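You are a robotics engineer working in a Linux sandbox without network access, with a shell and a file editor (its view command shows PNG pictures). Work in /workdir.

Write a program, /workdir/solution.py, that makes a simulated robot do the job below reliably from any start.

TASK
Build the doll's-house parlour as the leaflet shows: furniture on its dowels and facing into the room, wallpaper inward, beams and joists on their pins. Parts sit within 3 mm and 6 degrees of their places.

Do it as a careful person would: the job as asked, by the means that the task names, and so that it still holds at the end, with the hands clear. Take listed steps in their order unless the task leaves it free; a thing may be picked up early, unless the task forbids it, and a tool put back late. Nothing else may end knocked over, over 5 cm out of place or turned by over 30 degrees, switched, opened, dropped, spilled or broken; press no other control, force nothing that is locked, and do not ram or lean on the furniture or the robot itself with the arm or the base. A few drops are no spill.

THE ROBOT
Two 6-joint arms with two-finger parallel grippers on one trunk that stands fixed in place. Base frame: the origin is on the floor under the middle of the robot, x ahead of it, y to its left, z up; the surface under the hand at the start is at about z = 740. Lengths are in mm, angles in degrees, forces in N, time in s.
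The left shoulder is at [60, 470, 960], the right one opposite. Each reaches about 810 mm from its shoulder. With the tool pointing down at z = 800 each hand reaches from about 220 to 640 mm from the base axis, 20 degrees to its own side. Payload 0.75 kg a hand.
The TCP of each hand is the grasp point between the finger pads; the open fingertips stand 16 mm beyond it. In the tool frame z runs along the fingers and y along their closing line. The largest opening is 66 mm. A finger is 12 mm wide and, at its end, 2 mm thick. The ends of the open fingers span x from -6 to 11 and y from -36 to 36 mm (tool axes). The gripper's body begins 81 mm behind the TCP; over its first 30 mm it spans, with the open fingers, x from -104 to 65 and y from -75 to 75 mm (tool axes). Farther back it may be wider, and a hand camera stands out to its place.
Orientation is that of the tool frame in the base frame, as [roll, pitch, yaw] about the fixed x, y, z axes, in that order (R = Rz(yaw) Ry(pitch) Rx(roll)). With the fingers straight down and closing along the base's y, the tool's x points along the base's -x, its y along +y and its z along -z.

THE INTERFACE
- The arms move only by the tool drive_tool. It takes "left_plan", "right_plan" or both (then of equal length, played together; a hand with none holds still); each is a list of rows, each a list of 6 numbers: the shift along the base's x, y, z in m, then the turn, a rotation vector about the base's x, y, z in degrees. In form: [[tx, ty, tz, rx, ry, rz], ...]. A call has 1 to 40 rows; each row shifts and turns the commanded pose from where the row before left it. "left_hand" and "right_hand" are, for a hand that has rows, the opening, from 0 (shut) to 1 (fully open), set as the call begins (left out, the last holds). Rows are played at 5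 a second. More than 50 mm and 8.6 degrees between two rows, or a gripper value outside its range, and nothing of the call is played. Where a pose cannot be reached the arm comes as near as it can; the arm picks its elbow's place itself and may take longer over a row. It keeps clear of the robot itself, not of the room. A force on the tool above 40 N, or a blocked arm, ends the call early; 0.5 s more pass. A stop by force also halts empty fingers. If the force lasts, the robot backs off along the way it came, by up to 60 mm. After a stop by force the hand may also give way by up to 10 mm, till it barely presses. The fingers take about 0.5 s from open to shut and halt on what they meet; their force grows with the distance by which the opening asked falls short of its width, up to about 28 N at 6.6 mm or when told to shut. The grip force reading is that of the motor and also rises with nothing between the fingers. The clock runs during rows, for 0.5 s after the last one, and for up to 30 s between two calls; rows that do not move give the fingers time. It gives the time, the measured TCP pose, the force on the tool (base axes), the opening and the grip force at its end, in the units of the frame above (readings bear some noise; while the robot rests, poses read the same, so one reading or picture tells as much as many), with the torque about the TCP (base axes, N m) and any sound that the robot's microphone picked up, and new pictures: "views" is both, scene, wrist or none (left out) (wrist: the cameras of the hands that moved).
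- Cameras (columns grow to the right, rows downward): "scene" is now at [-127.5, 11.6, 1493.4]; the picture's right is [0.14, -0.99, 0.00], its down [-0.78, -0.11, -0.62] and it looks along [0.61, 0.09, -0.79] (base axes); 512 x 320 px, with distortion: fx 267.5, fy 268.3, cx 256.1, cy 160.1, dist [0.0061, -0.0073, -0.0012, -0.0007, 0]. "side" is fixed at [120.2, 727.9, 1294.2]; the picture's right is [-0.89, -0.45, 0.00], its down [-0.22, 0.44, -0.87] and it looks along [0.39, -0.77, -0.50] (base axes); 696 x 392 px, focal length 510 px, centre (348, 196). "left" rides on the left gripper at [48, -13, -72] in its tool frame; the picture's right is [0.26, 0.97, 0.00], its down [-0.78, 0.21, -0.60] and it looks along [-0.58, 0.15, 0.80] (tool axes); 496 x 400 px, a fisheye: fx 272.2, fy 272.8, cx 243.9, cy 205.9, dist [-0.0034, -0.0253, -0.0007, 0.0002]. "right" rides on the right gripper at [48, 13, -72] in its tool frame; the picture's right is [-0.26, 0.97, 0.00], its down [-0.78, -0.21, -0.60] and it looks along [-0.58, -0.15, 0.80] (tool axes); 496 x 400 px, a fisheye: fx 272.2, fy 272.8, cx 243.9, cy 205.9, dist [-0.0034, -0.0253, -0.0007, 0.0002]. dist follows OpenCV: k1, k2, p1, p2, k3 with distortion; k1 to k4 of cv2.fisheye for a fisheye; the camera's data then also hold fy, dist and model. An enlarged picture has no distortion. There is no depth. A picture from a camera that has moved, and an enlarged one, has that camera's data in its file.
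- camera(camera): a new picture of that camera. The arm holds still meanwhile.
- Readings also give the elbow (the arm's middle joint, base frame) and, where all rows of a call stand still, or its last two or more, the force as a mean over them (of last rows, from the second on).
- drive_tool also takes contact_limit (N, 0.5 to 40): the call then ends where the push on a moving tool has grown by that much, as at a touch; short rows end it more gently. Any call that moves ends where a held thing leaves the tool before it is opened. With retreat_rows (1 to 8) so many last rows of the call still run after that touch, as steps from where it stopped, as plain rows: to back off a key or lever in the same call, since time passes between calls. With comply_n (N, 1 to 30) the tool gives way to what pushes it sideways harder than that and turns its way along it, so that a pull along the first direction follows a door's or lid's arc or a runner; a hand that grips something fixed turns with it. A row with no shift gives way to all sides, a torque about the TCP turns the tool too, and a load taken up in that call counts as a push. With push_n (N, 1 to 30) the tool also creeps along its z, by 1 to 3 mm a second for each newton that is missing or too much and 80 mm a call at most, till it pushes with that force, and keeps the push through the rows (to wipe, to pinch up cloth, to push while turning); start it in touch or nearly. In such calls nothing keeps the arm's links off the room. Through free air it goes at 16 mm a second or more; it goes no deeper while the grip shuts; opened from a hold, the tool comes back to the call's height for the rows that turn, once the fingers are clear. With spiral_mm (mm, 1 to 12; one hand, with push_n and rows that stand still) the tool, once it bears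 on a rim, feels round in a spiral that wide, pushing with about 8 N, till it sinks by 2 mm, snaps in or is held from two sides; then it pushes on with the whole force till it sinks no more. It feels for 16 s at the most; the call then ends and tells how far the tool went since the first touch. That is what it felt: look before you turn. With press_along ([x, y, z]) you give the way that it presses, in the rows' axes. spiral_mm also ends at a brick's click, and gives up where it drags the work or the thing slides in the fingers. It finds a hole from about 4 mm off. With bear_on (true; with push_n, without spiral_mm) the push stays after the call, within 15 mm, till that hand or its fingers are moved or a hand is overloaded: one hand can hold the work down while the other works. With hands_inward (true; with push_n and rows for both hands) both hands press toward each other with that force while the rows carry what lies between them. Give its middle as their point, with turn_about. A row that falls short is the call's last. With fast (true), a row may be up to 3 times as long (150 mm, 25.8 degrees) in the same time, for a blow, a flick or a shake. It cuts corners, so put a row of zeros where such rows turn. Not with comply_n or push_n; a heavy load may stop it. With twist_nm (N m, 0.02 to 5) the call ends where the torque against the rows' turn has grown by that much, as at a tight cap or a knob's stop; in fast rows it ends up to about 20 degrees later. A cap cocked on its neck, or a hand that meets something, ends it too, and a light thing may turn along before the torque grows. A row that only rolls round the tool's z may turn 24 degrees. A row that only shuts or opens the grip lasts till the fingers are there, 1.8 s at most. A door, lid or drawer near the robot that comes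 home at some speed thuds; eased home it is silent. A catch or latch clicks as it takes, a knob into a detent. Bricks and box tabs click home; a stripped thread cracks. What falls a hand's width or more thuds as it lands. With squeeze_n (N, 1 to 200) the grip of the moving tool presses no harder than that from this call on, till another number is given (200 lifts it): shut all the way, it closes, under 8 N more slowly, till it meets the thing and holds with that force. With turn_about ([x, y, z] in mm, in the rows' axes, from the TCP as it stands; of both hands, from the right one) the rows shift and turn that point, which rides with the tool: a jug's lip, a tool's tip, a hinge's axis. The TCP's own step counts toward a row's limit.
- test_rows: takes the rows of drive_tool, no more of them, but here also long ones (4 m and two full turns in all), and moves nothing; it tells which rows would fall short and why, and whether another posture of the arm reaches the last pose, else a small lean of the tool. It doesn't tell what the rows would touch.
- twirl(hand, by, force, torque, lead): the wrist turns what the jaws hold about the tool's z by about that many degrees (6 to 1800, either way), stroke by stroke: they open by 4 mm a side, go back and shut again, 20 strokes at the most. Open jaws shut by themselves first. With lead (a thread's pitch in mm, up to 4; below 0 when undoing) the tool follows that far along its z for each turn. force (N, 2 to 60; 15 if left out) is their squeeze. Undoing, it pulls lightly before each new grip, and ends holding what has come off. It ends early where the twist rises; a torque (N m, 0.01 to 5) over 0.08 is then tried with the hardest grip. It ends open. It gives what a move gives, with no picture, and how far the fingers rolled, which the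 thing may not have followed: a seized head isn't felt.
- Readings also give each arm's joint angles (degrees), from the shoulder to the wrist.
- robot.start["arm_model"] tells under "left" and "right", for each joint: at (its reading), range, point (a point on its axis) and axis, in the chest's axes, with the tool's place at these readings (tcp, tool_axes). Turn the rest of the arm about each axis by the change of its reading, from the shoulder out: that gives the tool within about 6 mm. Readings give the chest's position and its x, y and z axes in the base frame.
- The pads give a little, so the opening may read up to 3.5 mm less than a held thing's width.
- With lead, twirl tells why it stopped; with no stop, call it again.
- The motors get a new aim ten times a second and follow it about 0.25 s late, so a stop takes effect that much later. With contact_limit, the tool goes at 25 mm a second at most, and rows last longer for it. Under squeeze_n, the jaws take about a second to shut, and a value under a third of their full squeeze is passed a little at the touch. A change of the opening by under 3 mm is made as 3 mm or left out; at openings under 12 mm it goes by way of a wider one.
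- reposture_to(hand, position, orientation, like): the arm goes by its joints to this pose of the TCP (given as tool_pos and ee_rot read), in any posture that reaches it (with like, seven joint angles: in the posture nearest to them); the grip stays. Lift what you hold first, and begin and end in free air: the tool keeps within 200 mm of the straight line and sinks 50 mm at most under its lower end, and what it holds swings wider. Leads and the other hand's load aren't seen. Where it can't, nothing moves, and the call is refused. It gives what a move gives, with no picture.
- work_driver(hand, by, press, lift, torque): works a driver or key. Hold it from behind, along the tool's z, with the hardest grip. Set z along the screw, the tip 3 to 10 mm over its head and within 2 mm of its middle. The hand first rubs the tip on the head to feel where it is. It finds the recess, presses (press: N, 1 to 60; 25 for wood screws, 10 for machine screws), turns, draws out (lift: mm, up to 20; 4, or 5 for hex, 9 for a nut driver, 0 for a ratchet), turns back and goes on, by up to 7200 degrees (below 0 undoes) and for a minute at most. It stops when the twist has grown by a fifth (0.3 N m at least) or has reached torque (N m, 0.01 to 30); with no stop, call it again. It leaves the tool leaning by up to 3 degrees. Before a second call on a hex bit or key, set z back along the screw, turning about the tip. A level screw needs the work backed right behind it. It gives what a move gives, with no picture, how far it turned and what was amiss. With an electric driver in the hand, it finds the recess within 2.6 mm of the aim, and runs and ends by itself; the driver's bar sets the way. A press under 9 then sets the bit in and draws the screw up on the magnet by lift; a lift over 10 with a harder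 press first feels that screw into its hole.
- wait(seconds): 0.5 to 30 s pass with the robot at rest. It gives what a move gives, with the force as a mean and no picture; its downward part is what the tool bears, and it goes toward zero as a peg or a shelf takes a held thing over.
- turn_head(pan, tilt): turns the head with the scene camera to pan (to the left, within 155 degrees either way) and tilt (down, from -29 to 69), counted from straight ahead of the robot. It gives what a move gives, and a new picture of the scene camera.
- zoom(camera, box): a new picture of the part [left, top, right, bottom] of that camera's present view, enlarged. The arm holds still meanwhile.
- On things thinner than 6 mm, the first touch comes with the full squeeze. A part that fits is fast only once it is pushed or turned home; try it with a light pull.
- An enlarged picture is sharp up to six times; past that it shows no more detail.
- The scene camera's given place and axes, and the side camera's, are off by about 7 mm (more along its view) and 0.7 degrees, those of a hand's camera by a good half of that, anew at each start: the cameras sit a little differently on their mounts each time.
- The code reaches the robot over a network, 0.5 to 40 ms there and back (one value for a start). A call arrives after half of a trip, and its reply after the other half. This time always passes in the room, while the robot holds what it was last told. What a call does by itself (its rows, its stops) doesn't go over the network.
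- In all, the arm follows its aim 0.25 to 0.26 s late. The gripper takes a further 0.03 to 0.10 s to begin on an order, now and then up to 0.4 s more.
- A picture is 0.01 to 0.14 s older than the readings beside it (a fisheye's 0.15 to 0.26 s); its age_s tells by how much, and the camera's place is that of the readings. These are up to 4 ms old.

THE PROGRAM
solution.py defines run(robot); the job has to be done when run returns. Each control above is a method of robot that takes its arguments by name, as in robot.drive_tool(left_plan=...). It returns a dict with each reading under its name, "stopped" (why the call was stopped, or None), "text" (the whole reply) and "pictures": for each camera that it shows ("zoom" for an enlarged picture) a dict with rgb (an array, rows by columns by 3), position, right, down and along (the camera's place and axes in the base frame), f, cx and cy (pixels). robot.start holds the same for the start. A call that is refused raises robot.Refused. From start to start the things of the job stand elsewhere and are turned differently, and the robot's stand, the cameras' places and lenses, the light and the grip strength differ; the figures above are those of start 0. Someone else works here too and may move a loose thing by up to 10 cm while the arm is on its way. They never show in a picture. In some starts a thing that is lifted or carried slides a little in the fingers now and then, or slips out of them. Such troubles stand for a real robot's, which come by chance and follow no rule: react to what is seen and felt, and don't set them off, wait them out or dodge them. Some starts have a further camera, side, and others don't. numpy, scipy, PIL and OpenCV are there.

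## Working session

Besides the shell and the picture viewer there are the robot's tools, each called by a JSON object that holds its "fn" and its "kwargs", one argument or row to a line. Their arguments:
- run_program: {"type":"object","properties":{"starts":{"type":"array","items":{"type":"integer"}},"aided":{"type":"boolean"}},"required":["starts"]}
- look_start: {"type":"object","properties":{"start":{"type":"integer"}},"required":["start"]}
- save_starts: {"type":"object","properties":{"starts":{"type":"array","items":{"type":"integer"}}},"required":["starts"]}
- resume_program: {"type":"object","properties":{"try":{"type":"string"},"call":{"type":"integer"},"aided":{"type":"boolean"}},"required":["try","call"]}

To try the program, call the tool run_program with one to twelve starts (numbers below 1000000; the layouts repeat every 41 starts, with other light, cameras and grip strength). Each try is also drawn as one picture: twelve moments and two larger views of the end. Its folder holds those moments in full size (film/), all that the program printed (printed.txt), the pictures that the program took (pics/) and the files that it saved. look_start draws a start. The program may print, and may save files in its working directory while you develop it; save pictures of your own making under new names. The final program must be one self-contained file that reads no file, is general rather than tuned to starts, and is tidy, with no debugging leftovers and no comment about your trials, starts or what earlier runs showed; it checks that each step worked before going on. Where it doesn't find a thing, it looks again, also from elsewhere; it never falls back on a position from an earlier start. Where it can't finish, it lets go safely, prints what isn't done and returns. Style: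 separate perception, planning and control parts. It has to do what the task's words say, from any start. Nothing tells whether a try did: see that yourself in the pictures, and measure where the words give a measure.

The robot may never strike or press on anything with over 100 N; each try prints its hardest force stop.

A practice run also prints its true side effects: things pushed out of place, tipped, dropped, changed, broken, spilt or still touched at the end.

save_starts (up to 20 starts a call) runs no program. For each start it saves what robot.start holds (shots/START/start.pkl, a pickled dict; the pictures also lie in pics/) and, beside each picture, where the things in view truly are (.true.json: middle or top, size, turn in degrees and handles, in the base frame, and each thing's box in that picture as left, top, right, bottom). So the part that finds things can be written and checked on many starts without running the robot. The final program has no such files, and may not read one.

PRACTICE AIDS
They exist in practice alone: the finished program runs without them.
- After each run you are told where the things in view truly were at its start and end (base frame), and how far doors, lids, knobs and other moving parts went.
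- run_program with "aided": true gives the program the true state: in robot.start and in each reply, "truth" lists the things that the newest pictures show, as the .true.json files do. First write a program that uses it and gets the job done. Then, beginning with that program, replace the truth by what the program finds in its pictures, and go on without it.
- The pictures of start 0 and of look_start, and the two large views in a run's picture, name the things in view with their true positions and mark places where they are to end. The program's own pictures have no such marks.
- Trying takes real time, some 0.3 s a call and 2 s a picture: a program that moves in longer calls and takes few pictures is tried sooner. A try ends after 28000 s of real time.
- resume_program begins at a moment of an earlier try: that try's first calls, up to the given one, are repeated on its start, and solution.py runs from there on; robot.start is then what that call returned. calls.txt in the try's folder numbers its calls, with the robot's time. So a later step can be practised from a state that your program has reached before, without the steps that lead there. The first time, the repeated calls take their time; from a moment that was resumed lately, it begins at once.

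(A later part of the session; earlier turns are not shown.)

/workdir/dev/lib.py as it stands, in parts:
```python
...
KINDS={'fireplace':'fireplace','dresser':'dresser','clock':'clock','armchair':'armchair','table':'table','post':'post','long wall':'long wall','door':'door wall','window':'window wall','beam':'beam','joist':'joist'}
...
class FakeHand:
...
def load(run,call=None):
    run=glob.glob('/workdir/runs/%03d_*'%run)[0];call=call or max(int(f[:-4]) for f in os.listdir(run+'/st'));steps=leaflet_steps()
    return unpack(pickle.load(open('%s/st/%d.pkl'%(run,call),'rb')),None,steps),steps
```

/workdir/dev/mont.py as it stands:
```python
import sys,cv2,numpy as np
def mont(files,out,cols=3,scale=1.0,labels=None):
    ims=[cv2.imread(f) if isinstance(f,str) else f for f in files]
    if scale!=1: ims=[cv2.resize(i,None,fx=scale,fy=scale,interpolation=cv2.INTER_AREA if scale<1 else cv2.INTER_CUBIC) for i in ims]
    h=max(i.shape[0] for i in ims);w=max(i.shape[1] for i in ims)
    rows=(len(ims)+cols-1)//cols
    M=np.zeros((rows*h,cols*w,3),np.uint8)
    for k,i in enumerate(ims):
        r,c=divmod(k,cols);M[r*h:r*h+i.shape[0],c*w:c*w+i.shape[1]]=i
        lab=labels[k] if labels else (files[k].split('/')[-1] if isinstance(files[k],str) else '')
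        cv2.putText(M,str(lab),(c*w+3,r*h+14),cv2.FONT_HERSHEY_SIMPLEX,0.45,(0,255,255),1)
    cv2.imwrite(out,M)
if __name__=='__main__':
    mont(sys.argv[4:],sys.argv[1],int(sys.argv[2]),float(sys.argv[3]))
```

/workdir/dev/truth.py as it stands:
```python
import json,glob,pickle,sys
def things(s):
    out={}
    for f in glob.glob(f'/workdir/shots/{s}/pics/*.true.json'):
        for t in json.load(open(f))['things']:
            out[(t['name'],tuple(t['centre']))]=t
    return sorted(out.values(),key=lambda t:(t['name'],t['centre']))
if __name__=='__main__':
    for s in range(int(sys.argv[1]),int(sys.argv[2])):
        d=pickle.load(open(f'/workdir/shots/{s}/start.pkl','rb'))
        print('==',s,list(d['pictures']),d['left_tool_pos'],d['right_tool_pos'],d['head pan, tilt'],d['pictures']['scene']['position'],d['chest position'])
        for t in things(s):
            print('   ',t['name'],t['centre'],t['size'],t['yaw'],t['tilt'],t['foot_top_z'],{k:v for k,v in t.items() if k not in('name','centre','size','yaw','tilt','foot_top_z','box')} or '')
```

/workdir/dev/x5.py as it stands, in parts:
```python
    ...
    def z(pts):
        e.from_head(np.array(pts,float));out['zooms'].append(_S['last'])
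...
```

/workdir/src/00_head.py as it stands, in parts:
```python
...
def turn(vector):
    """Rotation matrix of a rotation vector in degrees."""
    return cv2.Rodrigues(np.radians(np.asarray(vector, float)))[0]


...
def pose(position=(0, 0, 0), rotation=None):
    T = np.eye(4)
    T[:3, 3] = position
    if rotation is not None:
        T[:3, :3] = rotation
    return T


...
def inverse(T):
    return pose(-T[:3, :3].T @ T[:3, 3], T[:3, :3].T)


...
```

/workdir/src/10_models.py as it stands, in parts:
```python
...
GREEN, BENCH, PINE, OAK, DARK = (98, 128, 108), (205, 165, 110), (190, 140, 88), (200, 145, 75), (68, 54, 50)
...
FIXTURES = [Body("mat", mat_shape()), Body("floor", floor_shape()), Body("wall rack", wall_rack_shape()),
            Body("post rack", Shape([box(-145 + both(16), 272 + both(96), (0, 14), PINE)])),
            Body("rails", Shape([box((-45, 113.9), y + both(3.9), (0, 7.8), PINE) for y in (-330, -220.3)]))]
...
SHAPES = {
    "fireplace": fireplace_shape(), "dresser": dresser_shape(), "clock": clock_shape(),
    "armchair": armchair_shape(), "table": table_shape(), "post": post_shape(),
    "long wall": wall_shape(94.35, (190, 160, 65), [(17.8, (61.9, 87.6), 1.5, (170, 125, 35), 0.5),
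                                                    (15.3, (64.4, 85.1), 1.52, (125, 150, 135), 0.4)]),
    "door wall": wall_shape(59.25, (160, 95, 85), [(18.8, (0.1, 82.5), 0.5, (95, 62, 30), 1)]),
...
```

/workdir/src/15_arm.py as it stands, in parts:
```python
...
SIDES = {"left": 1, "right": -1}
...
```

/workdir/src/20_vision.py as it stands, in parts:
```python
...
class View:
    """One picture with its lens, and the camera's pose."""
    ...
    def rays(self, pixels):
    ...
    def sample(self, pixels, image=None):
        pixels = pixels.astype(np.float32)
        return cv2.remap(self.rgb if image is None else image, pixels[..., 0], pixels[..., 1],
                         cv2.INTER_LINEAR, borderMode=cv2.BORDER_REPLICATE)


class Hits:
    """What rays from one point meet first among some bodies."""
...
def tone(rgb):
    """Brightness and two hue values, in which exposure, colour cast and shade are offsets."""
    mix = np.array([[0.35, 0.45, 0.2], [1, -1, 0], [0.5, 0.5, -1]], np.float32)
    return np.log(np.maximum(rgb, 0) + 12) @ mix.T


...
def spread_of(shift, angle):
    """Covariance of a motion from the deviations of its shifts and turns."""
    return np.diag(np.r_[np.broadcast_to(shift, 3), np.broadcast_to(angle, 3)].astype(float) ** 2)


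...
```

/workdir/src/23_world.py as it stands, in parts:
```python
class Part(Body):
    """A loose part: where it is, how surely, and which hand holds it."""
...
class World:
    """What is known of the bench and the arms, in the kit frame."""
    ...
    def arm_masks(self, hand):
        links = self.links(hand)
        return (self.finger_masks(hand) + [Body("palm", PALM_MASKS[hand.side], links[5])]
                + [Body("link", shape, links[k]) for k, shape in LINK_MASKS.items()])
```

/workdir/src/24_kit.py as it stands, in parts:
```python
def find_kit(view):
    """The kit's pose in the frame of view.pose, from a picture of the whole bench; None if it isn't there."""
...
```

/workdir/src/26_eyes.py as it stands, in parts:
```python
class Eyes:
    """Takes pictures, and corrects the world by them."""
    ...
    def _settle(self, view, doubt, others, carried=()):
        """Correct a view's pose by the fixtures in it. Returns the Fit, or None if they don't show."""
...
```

{"fn": "run_program", "kwargs": {
  "starts": [1,2,3,8,11,14,17,25,28,7],
  "aided": true
}}

```text
start 1: the program ran to its end; ended at 9 s after 14 calls; force stops 0; side effects: none; picture: runs/022_start1/film.png
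truly, at the start (base frame, mm): model fireplace middle [386.0, -274.0, 776.0], turned -95.0 degrees; model dresser middle [468.0, -405.0, 789.0], turned -90.0 degrees; model longcase clock middle [468.0, -482.0, 792.0], turned -90.0 degrees; round model table middle [408.0, -345.0, 766.0], turned -90.0 degrees; model armchair middle [382.0, -415.0, 772.0], turned -179.0 degrees; slotted corner post middle [415.0, 220.0, 819.0], turned -90.0 degrees; slotted corner post middle [415.0, 168.0, 819.0], turned -90.0 degrees; slotted corner post middle [415.0, 116.0, 819.0], turned -90.0 degrees; slotted corner post middle [415.0, 64.0, 819.0], turned -90.0 degrees; long wall panel middle [656.0, 142.0, 804.0], turned -90.0 degrees; window wall panel middle [587.0, 142.0, 804.0], turned -90.0 degrees; door wall panel middle [513.0, 142.0, 804.0], turned -90.0 degrees; long ceiling beam middle [662.0, -405.0, 767.0], turned -90.0 degrees; pale ceiling joist middle [566.0, -406.0, 762.0], turned -90.0 degrees; long ceiling beam middle [613.0, -429.0, 767.0], turned 91.0 degrees; pale ceiling joist middle [523.0, -405.0, 762.0], turned -90.0 degrees
truly, at the end (base frame, mm): model fireplace middle [386.0, -274.0, 776.0], turned -95.0 degrees; model dresser middle [468.0, -405.0, 789.0], turned -90.0 degrees; model longcase clock middle [468.0, -482.0, 792.0], turned -90.0 degrees; round model table middle [408.0, -345.0, 766.0], turned -90.0 degrees; model armchair middle [382.0, -415.0, 772.0], turned -179.0 degrees; slotted corner post middle [415.0, 220.0, 819.0], turned -90.0 degrees; slotted corner post middle [415.0, 168.0, 819.0], turned -90.0 degrees; slotted corner post middle [415.0, 116.0, 819.0], turned -90.0 degrees; slotted corner post middle [415.0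, 64.0, 819.0], turned -90.0 degrees; long wall panel middle [656.0, 142.0, 804.0], turned -90.0 degrees; window wall panel middle [587.0, 142.0, 804.0], turned -90.0 degrees; door wall panel middle [513.0, 142.0, 804.0], turned -90.0 degrees; long ceiling beam middle [662.0, -405.0, 767.0], turned -90.0 degrees; pale ceiling joist middle [566.0, -406.0, 762.0], turned -90.0 degrees; long ceiling beam middle [613.0, -429.0, 767.0], turned 91.0 degrees; pale ceiling joist middle [523.0, -405.0, 762.0], turned -90.0 degrees

start 2: the program ran to its end; ended at 8 s after 14 calls; force stops 0; side effects: none; picture: runs/022_start2/film.png
truly, at the start (base frame, mm): model fireplace middle [585.0, -152.0, 776.0], turned -24.0 degrees; model dresser middle [304.0, -490.0, 749.0], turned -179.0 degrees; model longcase clock middle [368.0, -382.0, 792.0], turned -90.0 degrees; round model table middle [339.0, -206.0, 766.0], turned 51.0 degrees; model armchair middle [396.0, -453.0, 762.0], turned 161.0 degrees; slotted corner post middle [315.0, 320.0, 819.0], turned -90.0 degrees; slotted corner post middle [315.0, 268.0, 819.0], turned -90.0 degrees; slotted corner post middle [315.0, 216.0, 819.0], turned -90.0 degrees; slotted corner post middle [315.0, 164.0, 819.0], turned -90.0 degrees; long wall panel middle [556.0, 242.0, 804.0], turned -90.0 degrees; window wall panel middle [487.0, 242.0, 804.0], turned -90.0 degrees; door wall panel middle [413.0, 242.0, 804.0], turned -90.0 degrees; long ceiling beam middle [562.0, -305.0, 767.0], turned -90.0 degrees; pale ceiling joist middle [466.0, -306.0, 762.0], turned -90.0 degrees; long ceiling beam middle [514.0, -305.0, 767.0], turned -90.0 degrees; pale ceiling joist middle [423.0, -305.0,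 762.0], turned -90.0 degrees
truly, at the end (base frame, mm): model fireplace middle [585.0, -152.0, 776.0], turned -24.0 degrees; model dresser middle [304.0, -490.0, 749.0], turned -179.0 degrees; model longcase clock middle [368.0, -382.0, 792.0], turned -90.0 degrees; round model table middle [339.0, -206.0, 766.0], turned 51.0 degrees; model armchair middle [396.0, -453.0, 762.0], turned 161.0 degrees; slotted corner post middle [315.0, 320.0, 819.0], turned -90.0 degrees; slotted corner post middle [315.0, 268.0, 819.0], turned -90.0 degrees; slotted corner post middle [315.0, 216.0, 819.0], turned -90.0 degrees; slotted corner post middle [315.0, 164.0, 819.0], turned -90.0 degrees; long wall panel middle [556.0, 242.0, 804.0], turned -90.0 degrees; window wall panel middle [487.0, 242.0, 804.0], turned -90.0 degrees; door wall panel middle [413.0, 242.0, 804.0], turned -90.0 degrees; long ceiling beam middle [562.0, -305.0, 767.0], turned -90.0 degrees; pale ceiling joist middle [466.0, -306.0, 762.0], turned -90.0 degrees; long ceiling beam middle [514.0, -305.0, 767.0], turned -90.0 degrees; pale ceiling joist middle [423.0, -305.0, 762.0], turned -90.0 degrees

start 3: the program ran to its end; ended at 9 s after 14 calls; force stops 0; side effects: none; picture: runs/022_start3/film.png
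truly, at the start (base frame, mm): model fireplace middle [310.0, -231.0, 776.0], turned 38.0 degrees; model dresser middle [426.0, -526.0, 789.0], turned -2.0 degrees; model longcase clock middle [368.0, -482.0, 792.0], turned -90.0 degrees; round model table middle [280.0, -145.0, 766.0], turned -117.0 degrees; model armchair middle [342.0, -546.0, 768.0], turned -108.0 degrees; slotted corner post middle [315.0, 220.0, 819.0], turned -90.0 degrees; slotted corner post middle [315.0, 168.0, 819.0], turned -90.0 degrees; slotted corner post middle [315.0, 116.0, 819.0], turned -90.0 degrees; slotted corner post middle [315.0, 64.0, 819.0], turned -90.0 degrees; long wall panel middle [556.0, 142.0, 804.0], turned -90.0 degrees; window wall panel middle [487.0, 142.0, 804.0], turned -90.0 degrees; door wall panel middle [413.0, 142.0, 804.0], turned -90.0 degrees; long ceiling beam middle [562.0, -405.0, 767.0], turned -90.0 degrees; pale ceiling joist middle [466.0, -406.0, 762.0], turned -90.0 degrees; long ceiling beam middle [514.0, -405.0, 767.0], turned -90.0 degrees; pale ceiling joist middle [423.0, -405.0, 762.0], turned -90.0 degrees
truly, at the end (base frame, mm): model fireplace middle [310.0, -231.0, 776.0], turned 38.0 degrees; model dresser middle [426.0, -526.0, 789.0], turned -2.0 degrees; model longcase clock middle [368.0, -482.0, 792.0], turned -90.0 degrees; round model table middle [280.0, -145.0, 766.0], turned -117.0 degrees; model armchair middle [342.0, -546.0, 768.0], turned -108.0 degrees; slotted corner post middle [315.0, 220.0, 819.0], turned -90.0 degrees; slotted corner post middle [315.0, 168.0, 819.0], turned -90.0 degrees; slotted corner post middle [315.0, 116.0, 819.0], turned -90.0 degrees; slotted corner post middle [315.0,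 64.0, 819.0], turned -90.0 degrees; long wall panel middle [556.0, 142.0, 804.0], turned -90.0 degrees; window wall panel middle [487.0, 142.0, 804.0], turned -90.0 degrees; door wall panel middle [413.0, 142.0, 804.0], turned -90.0 degrees; long ceiling beam middle [562.0, -405.0, 767.0], turned -90.0 degrees; pale ceiling joist middle [466.0, -406.0, 762.0], turned -90.0 degrees; long ceiling beam middle [514.0, -405.0, 767.0], turned -90.0 degrees; pale ceiling joist middle [423.0, -405.0, 762.0], turned -90.0 degrees

start 8: the program ran to its end; ended at 8 s after 14 calls; force stops 0; side effects: none; picture: runs/022_start8/film.png
truly, at the start (base frame, mm): model fireplace middle [309.0, -52.0, 776.0], turned -136.0 degrees; model dresser middle [304.0, -440.0, 763.0], turned -88.0 degrees; model longcase clock middle [368.0, -332.0, 792.0], turned -90.0 degrees; round model table middle [283.0, -196.0, 766.0], turned 45.0 degrees; model armchair middle [369.0, -410.0, 762.0], turned 131.0 degrees; slotted corner post middle [315.0, 370.0, 819.0], turned -90.0 degrees; slotted corner post middle [315.0, 318.0, 819.0], turned -90.0 degrees; slotted corner post middle [315.0, 266.0, 819.0], turned -90.0 degrees; slotted corner post middle [315.0, 214.0, 819.0], turned -90.0 degrees; long wall panel middle [556.0, 292.0, 804.0], turned -90.0 degrees; window wall panel middle [487.0, 292.0, 804.0], turned -90.0 degrees; door wall panel middle [413.0, 292.0, 804.0], turned -90.0 degrees; long ceiling beam middle [562.0, -255.0, 767.0], turned -90.0 degrees; pale ceiling joist middle [466.0, -256.0, 762.0], turned -90.0 degrees; long ceiling beam middle [514.0, -255.0, 767.0], turned -90.0 degrees; pale ceiling joist middle [423.0, -255.0, 762.0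], turned -90.0 degrees
truly, at the end (base frame, mm): model fireplace middle [309.0, -52.0, 776.0], turned -136.0 degrees; model dresser middle [304.0, -440.0, 763.0], turned -88.0 degrees; model longcase clock middle [368.0, -332.0, 792.0], turned -90.0 degrees; round model table middle [283.0, -196.0, 766.0], turned 45.0 degrees; model armchair middle [369.0, -410.0, 762.0], turned 131.0 degrees; slotted corner post middle [315.0, 370.0, 819.0], turned -90.0 degrees; slotted corner post middle [315.0, 318.0, 819.0], turned -90.0 degrees; slotted corner post middle [315.0, 266.0, 819.0], turned -90.0 degrees; slotted corner post middle [315.0, 214.0, 819.0], turned -90.0 degrees; long wall panel middle [556.0, 292.0, 804.0], turned -90.0 degrees; window wall panel middle [487.0, 292.0, 804.0], turned -90.0 degrees; door wall panel middle [413.0, 292.0, 804.0], turned -90.0 degrees; long ceiling beam middle [562.0, -255.0, 767.0], turned -90.0 degrees; pale ceiling joist middle [466.0, -256.0, 762.0], turned -90.0 degrees; long ceiling beam middle [514.0, -255.0, 767.0], turned -90.0 degrees; pale ceiling joist middle [423.0, -255.0, 762.0], turned -90.0 degrees

start 11: the program ran to its end; ended at 8 s after 14 calls; force stops 0; side effects: none; picture: runs/022_start11/film.png
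truly, at the start (base frame, mm): model fireplace middle [705.0, -249.0, 766.0], turned 95.0 degrees; model dresser middle [441.0, -492.0, 749.0], turned -165.0 degrees; model longcase clock middle [468.0, -382.0, 792.0], turned -90.0 degrees; round model table middle [355.0, -195.0, 758.0], turned 96.0 degrees; model armchair middle [522.0, -425.0, 772.0], turned 124.0 degrees; slotted corner post middle [415.0, 320.0, 819.0], turned -90.0 degrees; slotted corner post middle [415.0, 268.0, 819.0], turned -90.0 degrees; slotted corner post middle [415.0, 216.0, 819.0], turned -90.0 degrees; slotted corner post middle [415.0, 164.0, 819.0], turned -90.0 degrees; long wall panel middle [656.0, 242.0, 804.0], turned -90.0 degrees; window wall panel middle [587.0, 242.0, 804.0], turned -90.0 degrees; door wall panel middle [513.0, 242.0, 804.0], turned -90.0 degrees; long ceiling beam middle [662.0, -305.0, 767.0], turned -90.0 degrees; pale ceiling joist middle [566.0, -306.0, 762.0], turned -90.0 degrees; long ceiling beam middle [614.0, -305.0, 767.0], turned -90.0 degrees; pale ceiling joist middle [523.0, -305.0, 762.0], turned -90.0 degrees
truly, at the end (base frame, mm): model fireplace middle [705.0, -249.0, 766.0], turned 95.0 degrees; model dresser middle [441.0, -492.0, 749.0], turned -165.0 degrees; model longcase clock middle [468.0, -382.0, 792.0], turned -90.0 degrees; round model table middle [355.0, -195.0, 758.0], turned 96.0 degrees; model armchair middle [522.0, -425.0, 772.0], turned 124.0 degrees; slotted corner post middle [415.0, 320.0, 819.0], turned -90.0 degrees; slotted corner post middle [415.0, 268.0, 819.0], turned -90.0 degrees; slotted corner post middle [415.0, 216.0, 819.0], turned -90.0 degrees; slotted corner post middle [415.0, 164.0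, 819.0], turned -90.0 degrees; long wall panel middle [656.0, 242.0, 804.0], turned -90.0 degrees; window wall panel middle [587.0, 242.0, 804.0], turned -90.0 degrees; door wall panel middle [513.0, 242.0, 804.0], turned -90.0 degrees; long ceiling beam middle [662.0, -305.0, 767.0], turned -90.0 degrees; pale ceiling joist middle [566.0, -306.0, 762.0], turned -90.0 degrees; long ceiling beam middle [614.0, -305.0, 767.0], turned -90.0 degrees; pale ceiling joist middle [523.0, -305.0, 762.0], turned -90.0 degrees

start 14: the program ran to its end; ended at 9 s after 14 calls; force stops 0; side effects: none; picture: runs/022_start14/film.png
truly, at the start (base frame, mm): model fireplace middle [376.0, -150.0, 776.0], turned 25.0 degrees; model dresser middle [415.0, -257.0, 789.0], turned 38.0 degrees; model longcase clock middle [468.0, -332.0, 792.0], turned -90.0 degrees; round model table middle [401.0, -51.0, 766.0], turned -77.0 degrees; model armchair middle [440.0, -422.0, 757.0], turned -93.0 degrees; slotted corner post middle [415.0, 370.0, 819.0], turned -90.0 degrees; slotted corner post middle [415.0, 318.0, 819.0], turned -90.0 degrees; slotted corner post middle [415.0, 266.0, 819.0], turned -90.0 degrees; slotted corner post middle [415.0, 214.0, 819.0], turned -90.0 degrees; long wall panel middle [656.0, 292.0, 804.0], turned -90.0 degrees; window wall panel middle [587.0, 292.0, 804.0], turned -90.0 degrees; door wall panel middle [513.0, 292.0, 804.0], turned -90.0 degrees; long ceiling beam middle [662.0, -255.0, 767.0], turned -90.0 degrees; pale ceiling joist middle [566.0, -256.0, 762.0], turned -90.0 degrees; long ceiling beam middle [612.0, -324.0, 766.0], turned -88.0 degrees; pale ceiling joist middle [524.0, -255.0, 762.0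], turned -90.0 degrees
truly, at the end (base frame, mm): model fireplace middle [376.0, -150.0, 776.0], turned 25.0 degrees; model dresser middle [415.0, -257.0, 789.0], turned 38.0 degrees; model longcase clock middle [468.0, -332.0, 792.0], turned -90.0 degrees; round model table middle [401.0, -51.0, 766.0], turned -77.0 degrees; model armchair middle [440.0, -422.0, 757.0], turned -93.0 degrees; slotted corner post middle [415.0, 370.0, 819.0], turned -90.0 degrees; slotted corner post middle [415.0, 318.0, 819.0], turned -90.0 degrees; slotted corner post middle [415.0, 266.0, 819.0], turned -90.0 degrees; slotted corner post middle [415.0, 214.0, 819.0], turned -90.0 degrees; long wall panel middle [656.0, 292.0, 804.0], turned -90.0 degrees; window wall panel middle [587.0, 292.0, 804.0], turned -90.0 degrees; door wall panel middle [513.0, 292.0, 804.0], turned -90.0 degrees; long ceiling beam middle [662.0, -255.0, 767.0], turned -90.0 degrees; pale ceiling joist middle [566.0, -256.0, 762.0], turned -90.0 degrees; long ceiling beam middle [612.0, -324.0, 766.0], turned -88.0 degrees; pale ceiling joist middle [524.0, -255.0, 762.0], turned -90.0 degrees

start 17: the program ran to its end; ended at 8 s after 14 calls; force stops 0; side effects: none; picture: runs/022_start17/film.png
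truly, at the start (base frame, mm): model fireplace middle [400.0, -151.0, 776.0], turned -61.0 degrees; model dresser middle [502.0, -582.0, 749.0], turned -21.0 degrees; model longcase clock middle [468.0, -482.0, 792.0], turned -90.0 degrees; round model table middle [419.0, -322.0, 766.0], turned -23.0 degrees; model armchair middle [441.0, -566.0, 762.0], turned 62.0 degrees; slotted corner post middle [415.0, 220.0, 819.0], turned -90.0 degrees; slotted corner post middle [415.0, 168.0, 819.0], turned -90.0 degrees; slotted corner post middle [415.0, 116.0, 819.0], turned -90.0 degrees; slotted corner post middle [415.0, 64.0, 819.0], turned -90.0 degrees; long wall panel middle [656.0, 142.0, 804.0], turned -90.0 degrees; window wall panel middle [587.0, 142.0, 804.0], turned -90.0 degrees; door wall panel middle [513.0, 142.0, 804.0], turned -90.0 degrees; long ceiling beam middle [662.0, -405.0, 767.0], turned -90.0 degrees; pale ceiling joist middle [566.0, -406.0, 762.0], turned -90.0 degrees; long ceiling beam middle [614.0, -405.0, 767.0], turned -90.0 degrees; pale ceiling joist middle [524.0, -405.0, 762.0], turned -90.0 degrees
truly, at the end (base frame, mm): model fireplace middle [400.0, -151.0, 776.0], turned -61.0 degrees; model dresser middle [502.0, -582.0, 749.0], turned -21.0 degrees; model longcase clock middle [468.0, -482.0, 792.0], turned -90.0 degrees; round model table middle [419.0, -322.0, 766.0], turned -23.0 degrees; model armchair middle [441.0, -566.0, 762.0], turned 62.0 degrees; slotted corner post middle [415.0, 220.0, 819.0], turned -90.0 degrees; slotted corner post middle [415.0, 168.0, 819.0], turned -90.0 degrees; slotted corner post middle [415.0, 116.0, 819.0], turned -90.0 degrees; slotted corner post middle [415.0, 64.0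, 819.0], turned -90.0 degrees; long wall panel middle [656.0, 142.0, 804.0], turned -90.0 degrees; window wall panel middle [587.0, 142.0, 804.0], turned -90.0 degrees; door wall panel middle [513.0, 142.0, 804.0], turned -90.0 degrees; long ceiling beam middle [662.0, -405.0, 767.0], turned -90.0 degrees; pale ceiling joist middle [566.0, -406.0, 762.0], turned -90.0 degrees; long ceiling beam middle [614.0, -405.0, 767.0], turned -90.0 degrees; pale ceiling joist middle [524.0, -405.0, 762.0], turned -90.0 degrees

start 25: the program ran to its end; ended at 8 s after 14 calls; force stops 0; side effects: none; picture: runs/022_start25/film.png
truly, at the start (base frame, mm): model fireplace middle [417.0, -100.0, 776.0], turned -110.0 degrees; model dresser middle [382.0, -537.0, 749.0], turned 174.0 degrees; model longcase clock middle [468.0, -432.0, 792.0], turned -90.0 degrees; round model table middle [435.0, -266.0, 766.0], turned 34.0 degrees; model armchair middle [501.0, -495.0, 768.0], turned 52.0 degrees; slotted corner post middle [415.0, 270.0, 819.0], turned -90.0 degrees; slotted corner post middle [415.0, 218.0, 819.0], turned -90.0 degrees; slotted corner post middle [415.0, 166.0, 819.0], turned -90.0 degrees; slotted corner post middle [415.0, 114.0, 819.0], turned -90.0 degrees; long wall panel middle [656.0, 192.0, 804.0], turned -90.0 degrees; window wall panel middle [587.0, 192.0, 804.0], turned -90.0 degrees; door wall panel middle [513.0, 192.0, 804.0], turned -90.0 degrees; long ceiling beam middle [662.0, -355.0, 767.0], turned -90.0 degrees; pale ceiling joist middle [566.0, -356.0, 762.0], turned -90.0 degrees; long ceiling beam middle [614.0, -355.0, 767.0], turned -90.0 degrees; pale ceiling joist middle [523.0, -355.0, 762.0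], turned -90.0 degrees
truly, at the end (base frame, mm): model fireplace middle [417.0, -100.0, 776.0], turned -110.0 degrees; model dresser middle [382.0, -537.0, 749.0], turned 174.0 degrees; model longcase clock middle [468.0, -432.0, 792.0], turned -90.0 degrees; round model table middle [435.0, -266.0, 766.0], turned 34.0 degrees; model armchair middle [501.0, -495.0, 768.0], turned 52.0 degrees; slotted corner post middle [415.0, 270.0, 819.0], turned -90.0 degrees; slotted corner post middle [415.0, 218.0, 819.0], turned -90.0 degrees; slotted corner post middle [415.0, 166.0, 819.0], turned -90.0 degrees; slotted corner post middle [415.0, 114.0, 819.0], turned -90.0 degrees; long wall panel middle [656.0, 192.0, 804.0], turned -90.0 degrees; window wall panel middle [587.0, 192.0, 804.0], turned -90.0 degrees; door wall panel middle [513.0, 192.0, 804.0], turned -90.0 degrees; long ceiling beam middle [662.0, -355.0, 767.0], turned -90.0 degrees; pale ceiling joist middle [566.0, -356.0, 762.0], turned -90.0 degrees; long ceiling beam middle [614.0, -355.0, 767.0], turned -90.0 degrees; pale ceiling joist middle [523.0, -355.0, 762.0], turned -90.0 degrees

start 28: the program ran to its end; ended at 8 s after 14 calls; force stops 0; side effects: none; picture: runs/022_start28/film.png
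truly, at the start (base frame, mm): model fireplace middle [330.0, -169.0, 776.0], turned 173.0 degrees; model dresser middle [480.0, -475.0, 789.0], turned 151.0 degrees; model longcase clock middle [418.0, -432.0, 792.0], turned -90.0 degrees; round model table middle [362.0, -257.0, 766.0], turned 71.0 degrees; model armchair middle [361.0, -505.0, 762.0], turned -77.0 degrees; slotted corner post middle [365.0, 270.0, 819.0], turned -90.0 degrees; slotted corner post middle [365.0, 218.0, 819.0], turned -90.0 degrees; slotted corner post middle [365.0, 166.0, 819.0], turned -90.0 degrees; slotted corner post middle [365.0, 114.0, 819.0], turned -90.0 degrees; long wall panel middle [606.0, 192.0, 804.0], turned -90.0 degrees; window wall panel middle [537.0, 192.0, 804.0], turned -90.0 degrees; door wall panel middle [463.0, 192.0, 804.0], turned -90.0 degrees; long ceiling beam middle [612.0, -355.0, 767.0], turned -90.0 degrees; pale ceiling joist middle [516.0, -356.0, 762.0], turned -90.0 degrees; long ceiling beam middle [567.0, -322.0, 767.0], turned -93.0 degrees; pale ceiling joist middle [473.0, -355.0, 762.0], turned -90.0 degrees
truly, at the end (base frame, mm): model fireplace middle [330.0, -169.0, 776.0], turned 173.0 degrees; model dresser middle [480.0, -475.0, 789.0], turned 151.0 degrees; model longcase clock middle [418.0, -432.0, 792.0], turned -90.0 degrees; round model table middle [362.0, -257.0, 766.0], turned 71.0 degrees; model armchair middle [361.0, -505.0, 762.0], turned -77.0 degrees; slotted corner post middle [365.0, 270.0, 819.0], turned -90.0 degrees; slotted corner post middle [365.0, 218.0, 819.0], turned -90.0 degrees; slotted corner post middle [365.0, 166.0, 819.0], turned -90.0 degrees; slotted corner post middle [365.0, 114.0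, 819.0], turned -90.0 degrees; long wall panel middle [606.0, 192.0, 804.0], turned -90.0 degrees; window wall panel middle [537.0, 192.0, 804.0], turned -90.0 degrees; door wall panel middle [463.0, 192.0, 804.0], turned -90.0 degrees; long ceiling beam middle [612.0, -355.0, 767.0], turned -90.0 degrees; pale ceiling joist middle [516.0, -356.0, 762.0], turned -90.0 degrees; long ceiling beam middle [567.0, -322.0, 767.0], turned -93.0 degrees; pale ceiling joist middle [473.0, -355.0, 762.0], turned -90.0 degrees

start 7: the program ran to its end; ended at 8 s after 14 calls; force stops 0; side effects: none; picture: runs/022_start7/film.png
truly, at the start (base frame, mm): model fireplace middle [436.0, -138.0, 776.0], turned -27.0 degrees; model dresser middle [477.0, -465.0, 779.0], turned 113.0 degrees; model longcase clock middle [518.0, -382.0, 792.0], turned -90.0 degrees; round model table middle [442.0, -33.0, 766.0], turned 109.0 degrees; model armchair middle [622.0, -420.0, 772.0], turned -112.0 degrees; slotted corner post middle [465.0, 320.0, 819.0], turned -90.0 degrees; slotted corner post middle [465.0, 268.0, 819.0], turned -90.0 degrees; slotted corner post middle [465.0, 216.0, 819.0], turned -90.0 degrees; slotted corner post middle [465.0, 164.0, 819.0], turned -90.0 degrees; long wall panel middle [706.0, 242.0, 804.0], turned -90.0 degrees; window wall panel middle [637.0, 242.0, 804.0], turned -90.0 degrees; door wall panel middle [563.0, 242.0, 804.0], turned -90.0 degrees; long ceiling beam middle [712.0, -305.0, 767.0], turned -90.0 degrees; pale ceiling joist middle [616.0, -306.0, 762.0], turned -90.0 degrees; long ceiling beam middle [664.0, -305.0, 767.0], turned -90.0 degrees; pale ceiling joist middle [574.0, -305.0, 762.0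], turned -90.0 degrees
truly, at the end (base frame, mm): model fireplace middle [436.0, -138.0, 776.0], turned -27.0 degrees; model dresser middle [477.0, -465.0, 779.0], turned 113.0 degrees; model longcase clock middle [518.0, -382.0, 792.0], turned -90.0 degrees; round model table middle [442.0, -33.0, 766.0], turned 109.0 degrees; model armchair middle [622.0, -420.0, 772.0], turned -112.0 degrees; slotted corner post middle [465.0, 320.0, 819.0], turned -90.0 degrees; slotted corner post middle [465.0, 268.0, 819.0], turned -90.0 degrees; slotted corner post middle [465.0, 216.0, 819.0], turned -90.0 degrees; slotted corner post middle [465.0, 164.0, 819.0], turned -90.0 degrees; long wall panel middle [706.0, 242.0, 804.0], turned -90.0 degrees; window wall panel middle [637.0, 242.0, 804.0], turned -90.0 degrees; door wall panel middle [563.0, 242.0, 804.0], turned -90.0 degrees; long ceiling beam middle [712.0, -305.0, 767.0], turned -90.0 degrees; pale ceiling joist middle [616.0, -306.0, 762.0], turned -90.0 degrees; long ceiling beam middle [664.0, -305.0, 767.0], turned -90.0 degrees; pale ceiling joist middle [574.0, -305.0, 762.0], turned -90.0 degrees
```

```bash
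cd /workdir/dev; cat > s0.py <<'E'
from lib import *
ims=[];L=[]
for s in (1,2,3,8,11,14,17,25,28,7):
    d=pickle.load(open(f'../runs/022_start{s}/survey.pkl','rb'))
    ims.append(d['zooms'][0]['pictures']['zoom']['rgb'][...,::-1]);L.append(s)
    print(s,[(t['name'][-8:],round(t.get('tilt',0))) for t in d['scene']['truth'] if t.get('tilt',0)>3],[z['pictures']['zoom']['rgb'].shape for z in d['zooms'][:1]],[round(z['pictures']['zoom']['f']) for z in d['zooms']])
mont(ims,'../v/a.png',3,1,L)
E
python s0.py
```

```text
1 [] [(320, 512, 3)] [585, 655, 644, 1246, 1246, 1232, 1246, 1229, 1232, 799]
2 [(' dresser', 90)] [(320, 512, 3)] [552, 600, 570, 1335, 1313, 1333, 1318, 1315, 1267, 748]
3 [('armchair', 19)] [(320, 512, 3)] [552, 623, 609, 1312, 1310, 1324, 1327, 1321, 1286, 758]
8 [(' dresser', 90)] [(320, 512, 3)] [577, 608, 562, 1268, 1280, 1283, 1283, 1265, 1257, 748]
11 [(' dresser', 90), ('el table', 75)] [(320, 512, 3)] [614, 665, 638, 1391, 1389, 1376, 1375, 1391, 1390, 826]
14 [('armchair', 90), ('ing beam', 7)] [(320, 512, 3)] [625, 659, 617, 1232, 1216, 1216, 1232, 1231, 1232, 798]
17 [(' dresser', 90)] [(320, 512, 3)] [586, 663, 654, 1396, 1410, 1392, 1394, 1407, 1372, 822]
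25 [(' dresser', 90), ('armchair', 19)] [(320, 512, 3)] [593, 652, 630, 1177, 1173, 1190, 1191, 1189, 1178, 793]
28 [] [(320, 512, 3)] [585, 644, 627, 1343, 1341, 1358, 1360, 1356, 1330, 787]
7 [] [(320, 512, 3)] [643, 689, 656, 1295, 1294, 1295, 1296, 1278, 1296, 845]
```

View /workdir/v/a.png

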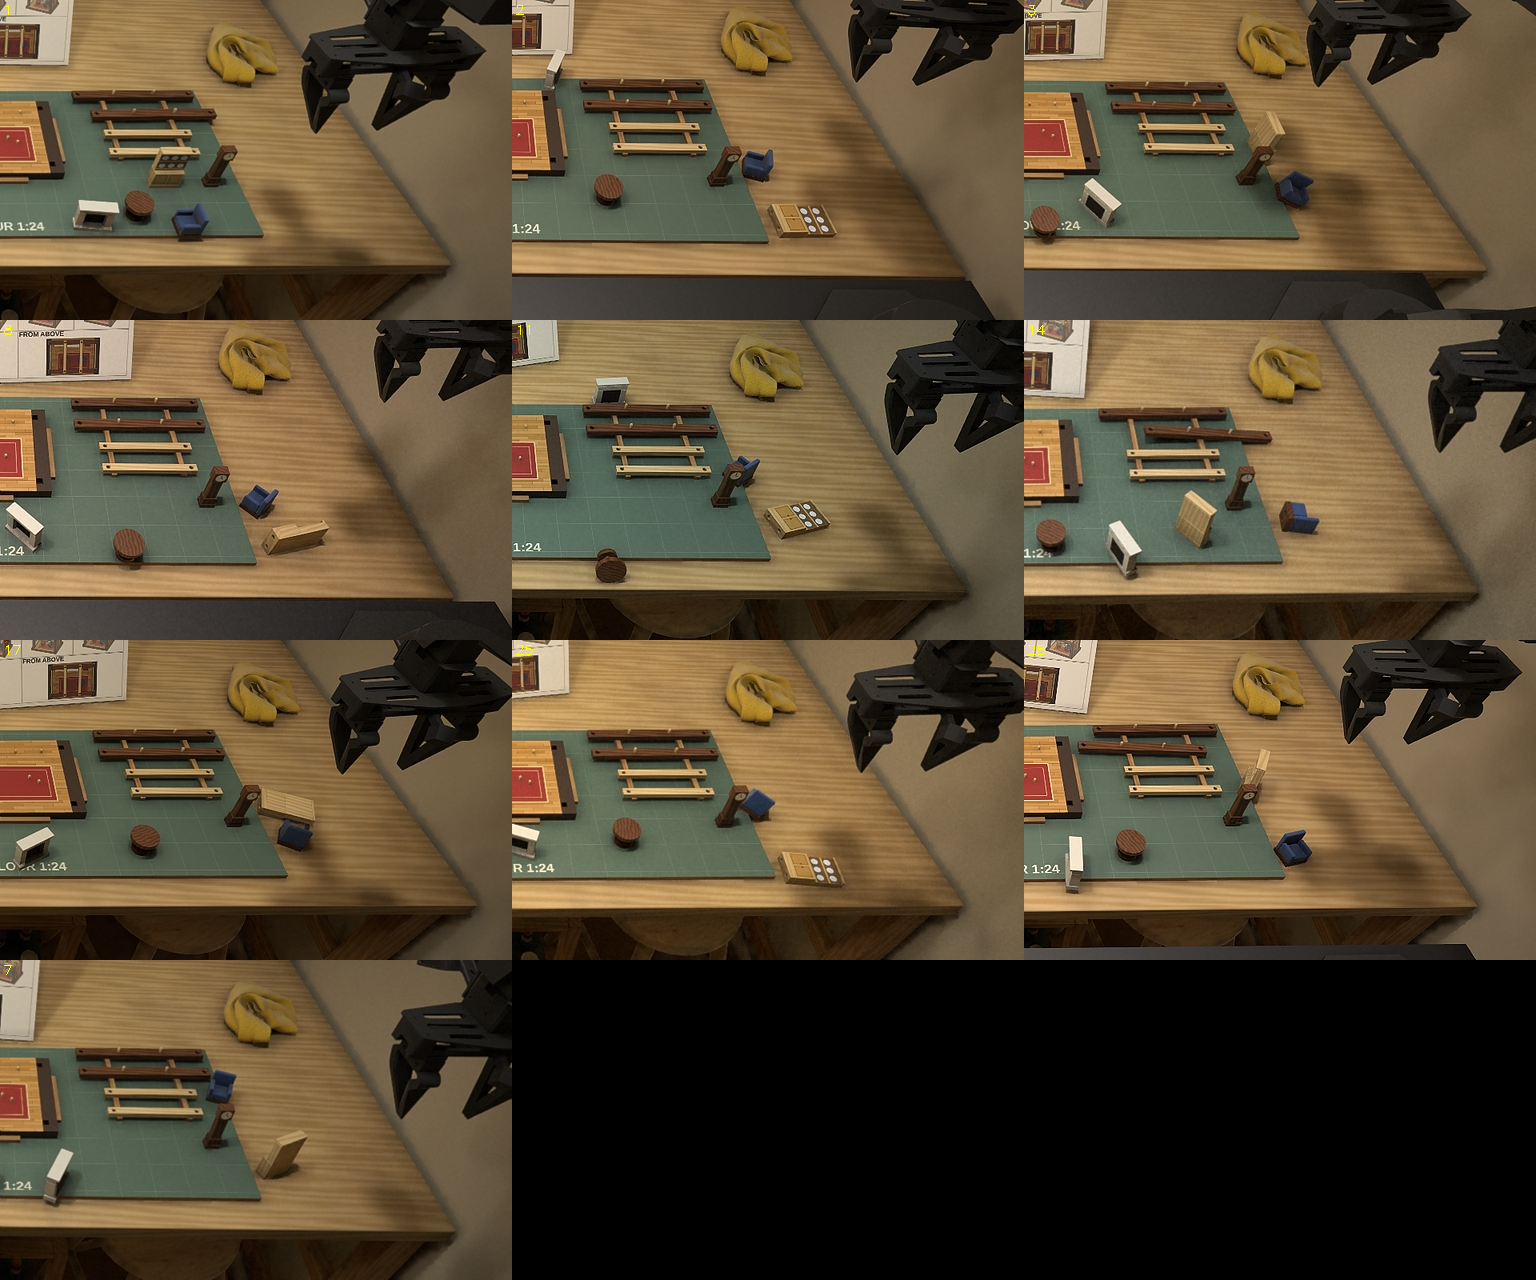

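```bash
cd /workdir/dev; cat > sv.py <<'E'
from lib import *
class FakeLink:
    def __init__(s,d): s.d=d;s.n=0
def survey_data(s):
    d=pickle.load(open(glob.glob(f'/workdir/runs/02[2-9]_start{s}/survey.pkl')[0],'rb'))
    v=View(d['scene']['pictures']['scene']);K=find_kit(v);hands=[FakeHand(n) for n in SIDES]
    for h in hands: h.q=np.delete(np.array(d['scene'][h.name+'_joint angles'],float),2)
    w=World(K,hands);e=Eyes(None,w,v);views=[]
    for z in d['zooms']:
        u=View(z['pictures']['zoom']);u.pose=v.pose@inverse(v.read_pose)@u.read_pose;u.masks=[m for h in hands for m in w.arm_masks(h)];u.doubt=v.doubt;views.append(u)
    return d,w,e,views
def truth_parts(truth):
    w=min((t for t in truth if 'post' in t['name']),key=lambda t:t['centre'][1]);O=np.array([w['centre'][0]+145,w['centre'][1]-194,750.]);out=[]
    for t in truth:
        k=next(v for n,v in KINDS.items() if n in t['name']);R=turn(t['yaw']*Z)
        out.append(Part(k,pose(np.array(t['centre'])-O-R@SHAPES[k].middle,R),spread_of((2.5,2.5,.7),(1,2.5,4))));out[-1].tilt=t.get('tilt',0)
    return out
E
cat > s1.py <<'E'
from sv import *
import collections
acc=collections.defaultdict(list)
for s in (1,2,3,8,11,14,17,25,28,7):
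    d,w,e,views=survey_data(s);w.parts=truth_parts(d['scene']['truth'])
    mt=[]
    for v in views:
        e._settle(v,e.head_view.doubt,w.parts+v.masks)
    for v in [e.head_view]+views:
        g=np.stack(np.meshgrid(np.arange(1,512,2),np.arange(1,320,2)),-1).astype(float);bodies=FIXTURES+w.parts+v.masks
        h=Hits(bodies,v.pose[:3,3],v.rays(g.reshape(-1,2)));t=tone(v.sample(g)).reshape(-1,3)
        key=(h.body*1000+h.face).reshape(g.shape[:2]).astype(np.float32);flat=(cv2.dilate(key,np.ones((3,3)))==cv2.erode(key,np.ones((3,3)))).ravel()
        m=flat&(h.albedo==GREEN).all(1)
        if m.sum()>300: mt.append(np.median(t[m],0)-tone(np.array(GREEN,float)))
        if v is e.head_view: tint=mt[0];continue
        for b in np.unique(h.body):
            if b<0 or getattr(bodies[b],'tilt',0)>4 or bodies[b] in v.masks: continue
            for c in np.unique(h.albedo[h.body==b],axis=0):
                for up in (0,1):
                    m=flat&(h.body==b)&(h.albedo==c).all(1)&((h.normal[:,2]>.7)==up)
                    if m.sum()>5: acc[bodies[b].name,tuple(c.astype(int).tolist()),up].append(np.median(t[m],0)-tint)
    print(s,tint,'spread over zooms',np.std(mt,0))
mix=np.array([[0.35,0.45,0.2],[1,-1,0],[0.5,0.5,-1]])
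for k,x in sorted(acc.items()):
    m=np.median(x,0);print(k,len(x),(np.exp(np.linalg.solve(mix,m))-12).round().astype(int),np.std(x,0))
E
python s1.py
```

```text
1 [-0.09  0.11  0.07] spread over zooms [0.06 0.   0.  ]
2 [-0.12  0.13  0.09] spread over zooms [0.06 0.   0.  ]
3 [-0.12  0.13  0.1 ] spread over zooms [0.07 0.   0.  ]
8 [-0.05  0.13  0.06] spread over zooms [0.06 0.   0.  ]
11 [-0.13  0.05  0.01] spread over zooms [0.07 0.   0.  ]
14 [-0.03  0.09  0.03] spread over zooms [0.06 0.   0.  ]
17 [-0.22  0.12  0.1 ] spread over zooms [0.06 0.   0.  ]
25 [-0.05  0.13  0.11] spread over zooms [0.05 0.   0.  ]
28 [-0.04  0.13  0.07] spread over zooms [0.06 0.   0.  ]
7 [-0.17  0.1   0.07] spread over zooms [0.06 0.   0.  ]
('armchair', (62, 78, 135), 0) 34 [33 42 52] [0.15 0.07 0.15]
('armchair', (62, 78, 135), 1) 24 [52 71 99] [0.1  0.02 0.03]
('armchair', (92, 56, 38), 0) 22 [42 30 16] [0.09 0.02 0.04]
('beam', (110, 64, 44), 0) 59 [40 31 18] [0.05 0.02 0.02]
('beam', (110, 64, 44), 1) 91 [97 70 46] [0.04 0.01 0.01]
('clock', (92, 56, 38), 0) 69 [35 29 17] [0.04 0.02 0.02]
('clock', (92, 56, 38), 1) 52 [99 72 47] [0.07 0.01 0.01]
('clock', (215, 195, 150), 0) 45 [112 116  89] [0.03 0.01 0.02]
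('door wall', (95, 62, 30), 0) 30 [47 40 26] [0.03 0.02 0.02]
('door wall', (160, 95, 85), 0) 30 [103  78  64] [0.04 0.01 0.  ]
('door wall', (200, 190, 165), 0) 30 [94 97 74] [0.04 0.01 0.  ]
('dresser', (150, 100, 45), 0) 6 [58 53 31] [0.07 0.01 0.01]
('dresser', (195, 150, 90), 0) 32 [124 113  72] [0.27 0.04 0.07]
('dresser', (195, 150, 90), 1) 29 [206 192 133] [0.07 0.   0.02]
('dresser', (215, 195, 160), 0) 6 [87 94 78] [0.02 0.   0.  ]
('fireplace', (35, 32, 30), 0) 24 [19 19 15] [0.27 0.07 0.06]
('fireplace', (205, 200, 190), 0) 36 [101 102  81] [0.19 0.04 0.06]
('fireplace', (205, 200, 190), 1) 50 [233 248 225] [0.03 0.   0.01]
('floor', (24, 22, 20), 1) 36 [13 11  8] [0.07 0.02 0.03]
('floor', (68, 54, 50), 0) 70 [26 26 19] [0.04 0.03 0.04]
('floor', (68, 54, 50), 1) 71 [78 70 58] [0.03 0.01 0.01]
('floor', (165, 52, 52), 1) 62 [164  71  63] [0.02 0.01 0.01]
('floor', (190, 140, 88), 0) 17 [59 51 29] [0.03 0.01 0.02]
('floor', (190, 140, 88), 1) 58 [169 144  93] [0.04 0.01 0.02]
('floor', (200, 145, 75), 1) 69 [202 165  90] [0.02 0.   0.01]
('joist', (230, 195, 135), 0) 99 [78 75 46] [0.06 0.03 0.04]
('joist', (230, 195, 135), 1) 133 [210 196 135] [0.03 0.01 0.02]
('long wall', (125, 150, 135), 0) 30 [ 87 113  89] [0.14 0.01 0.09]
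('long wall', (190, 160, 65), 0) 30 [154 144  74] [0.02 0.   0.01]
('long wall', (200, 190, 165), 0) 30 [136 142 114] [0.03 0.   0.  ]
('mat', (98, 128, 108), 1) 100 [ 92 121 102] [0.06 0.   0.  ]
('mat', (150, 95, 50), 0) 49 [77 55 26] [0.05 0.01 0.01]
('mat', (205, 165, 110), 0) 51 [56 45 23] [0.2  0.11 0.25]
('mat', (205, 165, 110), 1) 100 [169 152 100] [0.12 0.01 0.02]
('post', (92, 56, 38), 0) 31 [48 35 19] [0.03 0.01 0.02]
('post rack', (190, 140, 88), 0) 30 [59 52 29] [0.05 0.02 0.03]
('post rack', (190, 140, 88), 1) 31 [154 130  85] [0.02 0.   0.  ]
('rails', (190, 140, 88), 0) 26 [57 49 28] [0.08 0.01 0.01]
('rails', (190, 140, 88), 1) 52 [160 132  83] [0.03 0.01 0.01]
('table', (92, 56, 38), 1) 19 [15  8  5] [0.1  0.04 0.07]
('table', (120, 72, 48), 0) 7 [51 38 22] [0.06 0.03 0.05]
('table', (120, 72, 48), 1) 50 [108  80  56] [0.05 0.02 0.03]
('wall rack', (190, 140, 88), 1) 2 [141 116  75] [0.01 0.   0.  ]
('window wall', (105, 135, 80), 0) 30 [ 83 110  76] [0.04 0.01 0.  ]
('window wall', (120, 150, 165), 0) 30 [ 78 107 112] [0.04 0.01 0.01]
('window wall', (200, 190, 165), 0) 20 [129 134 107] [0.04 0.01 0.01]
```

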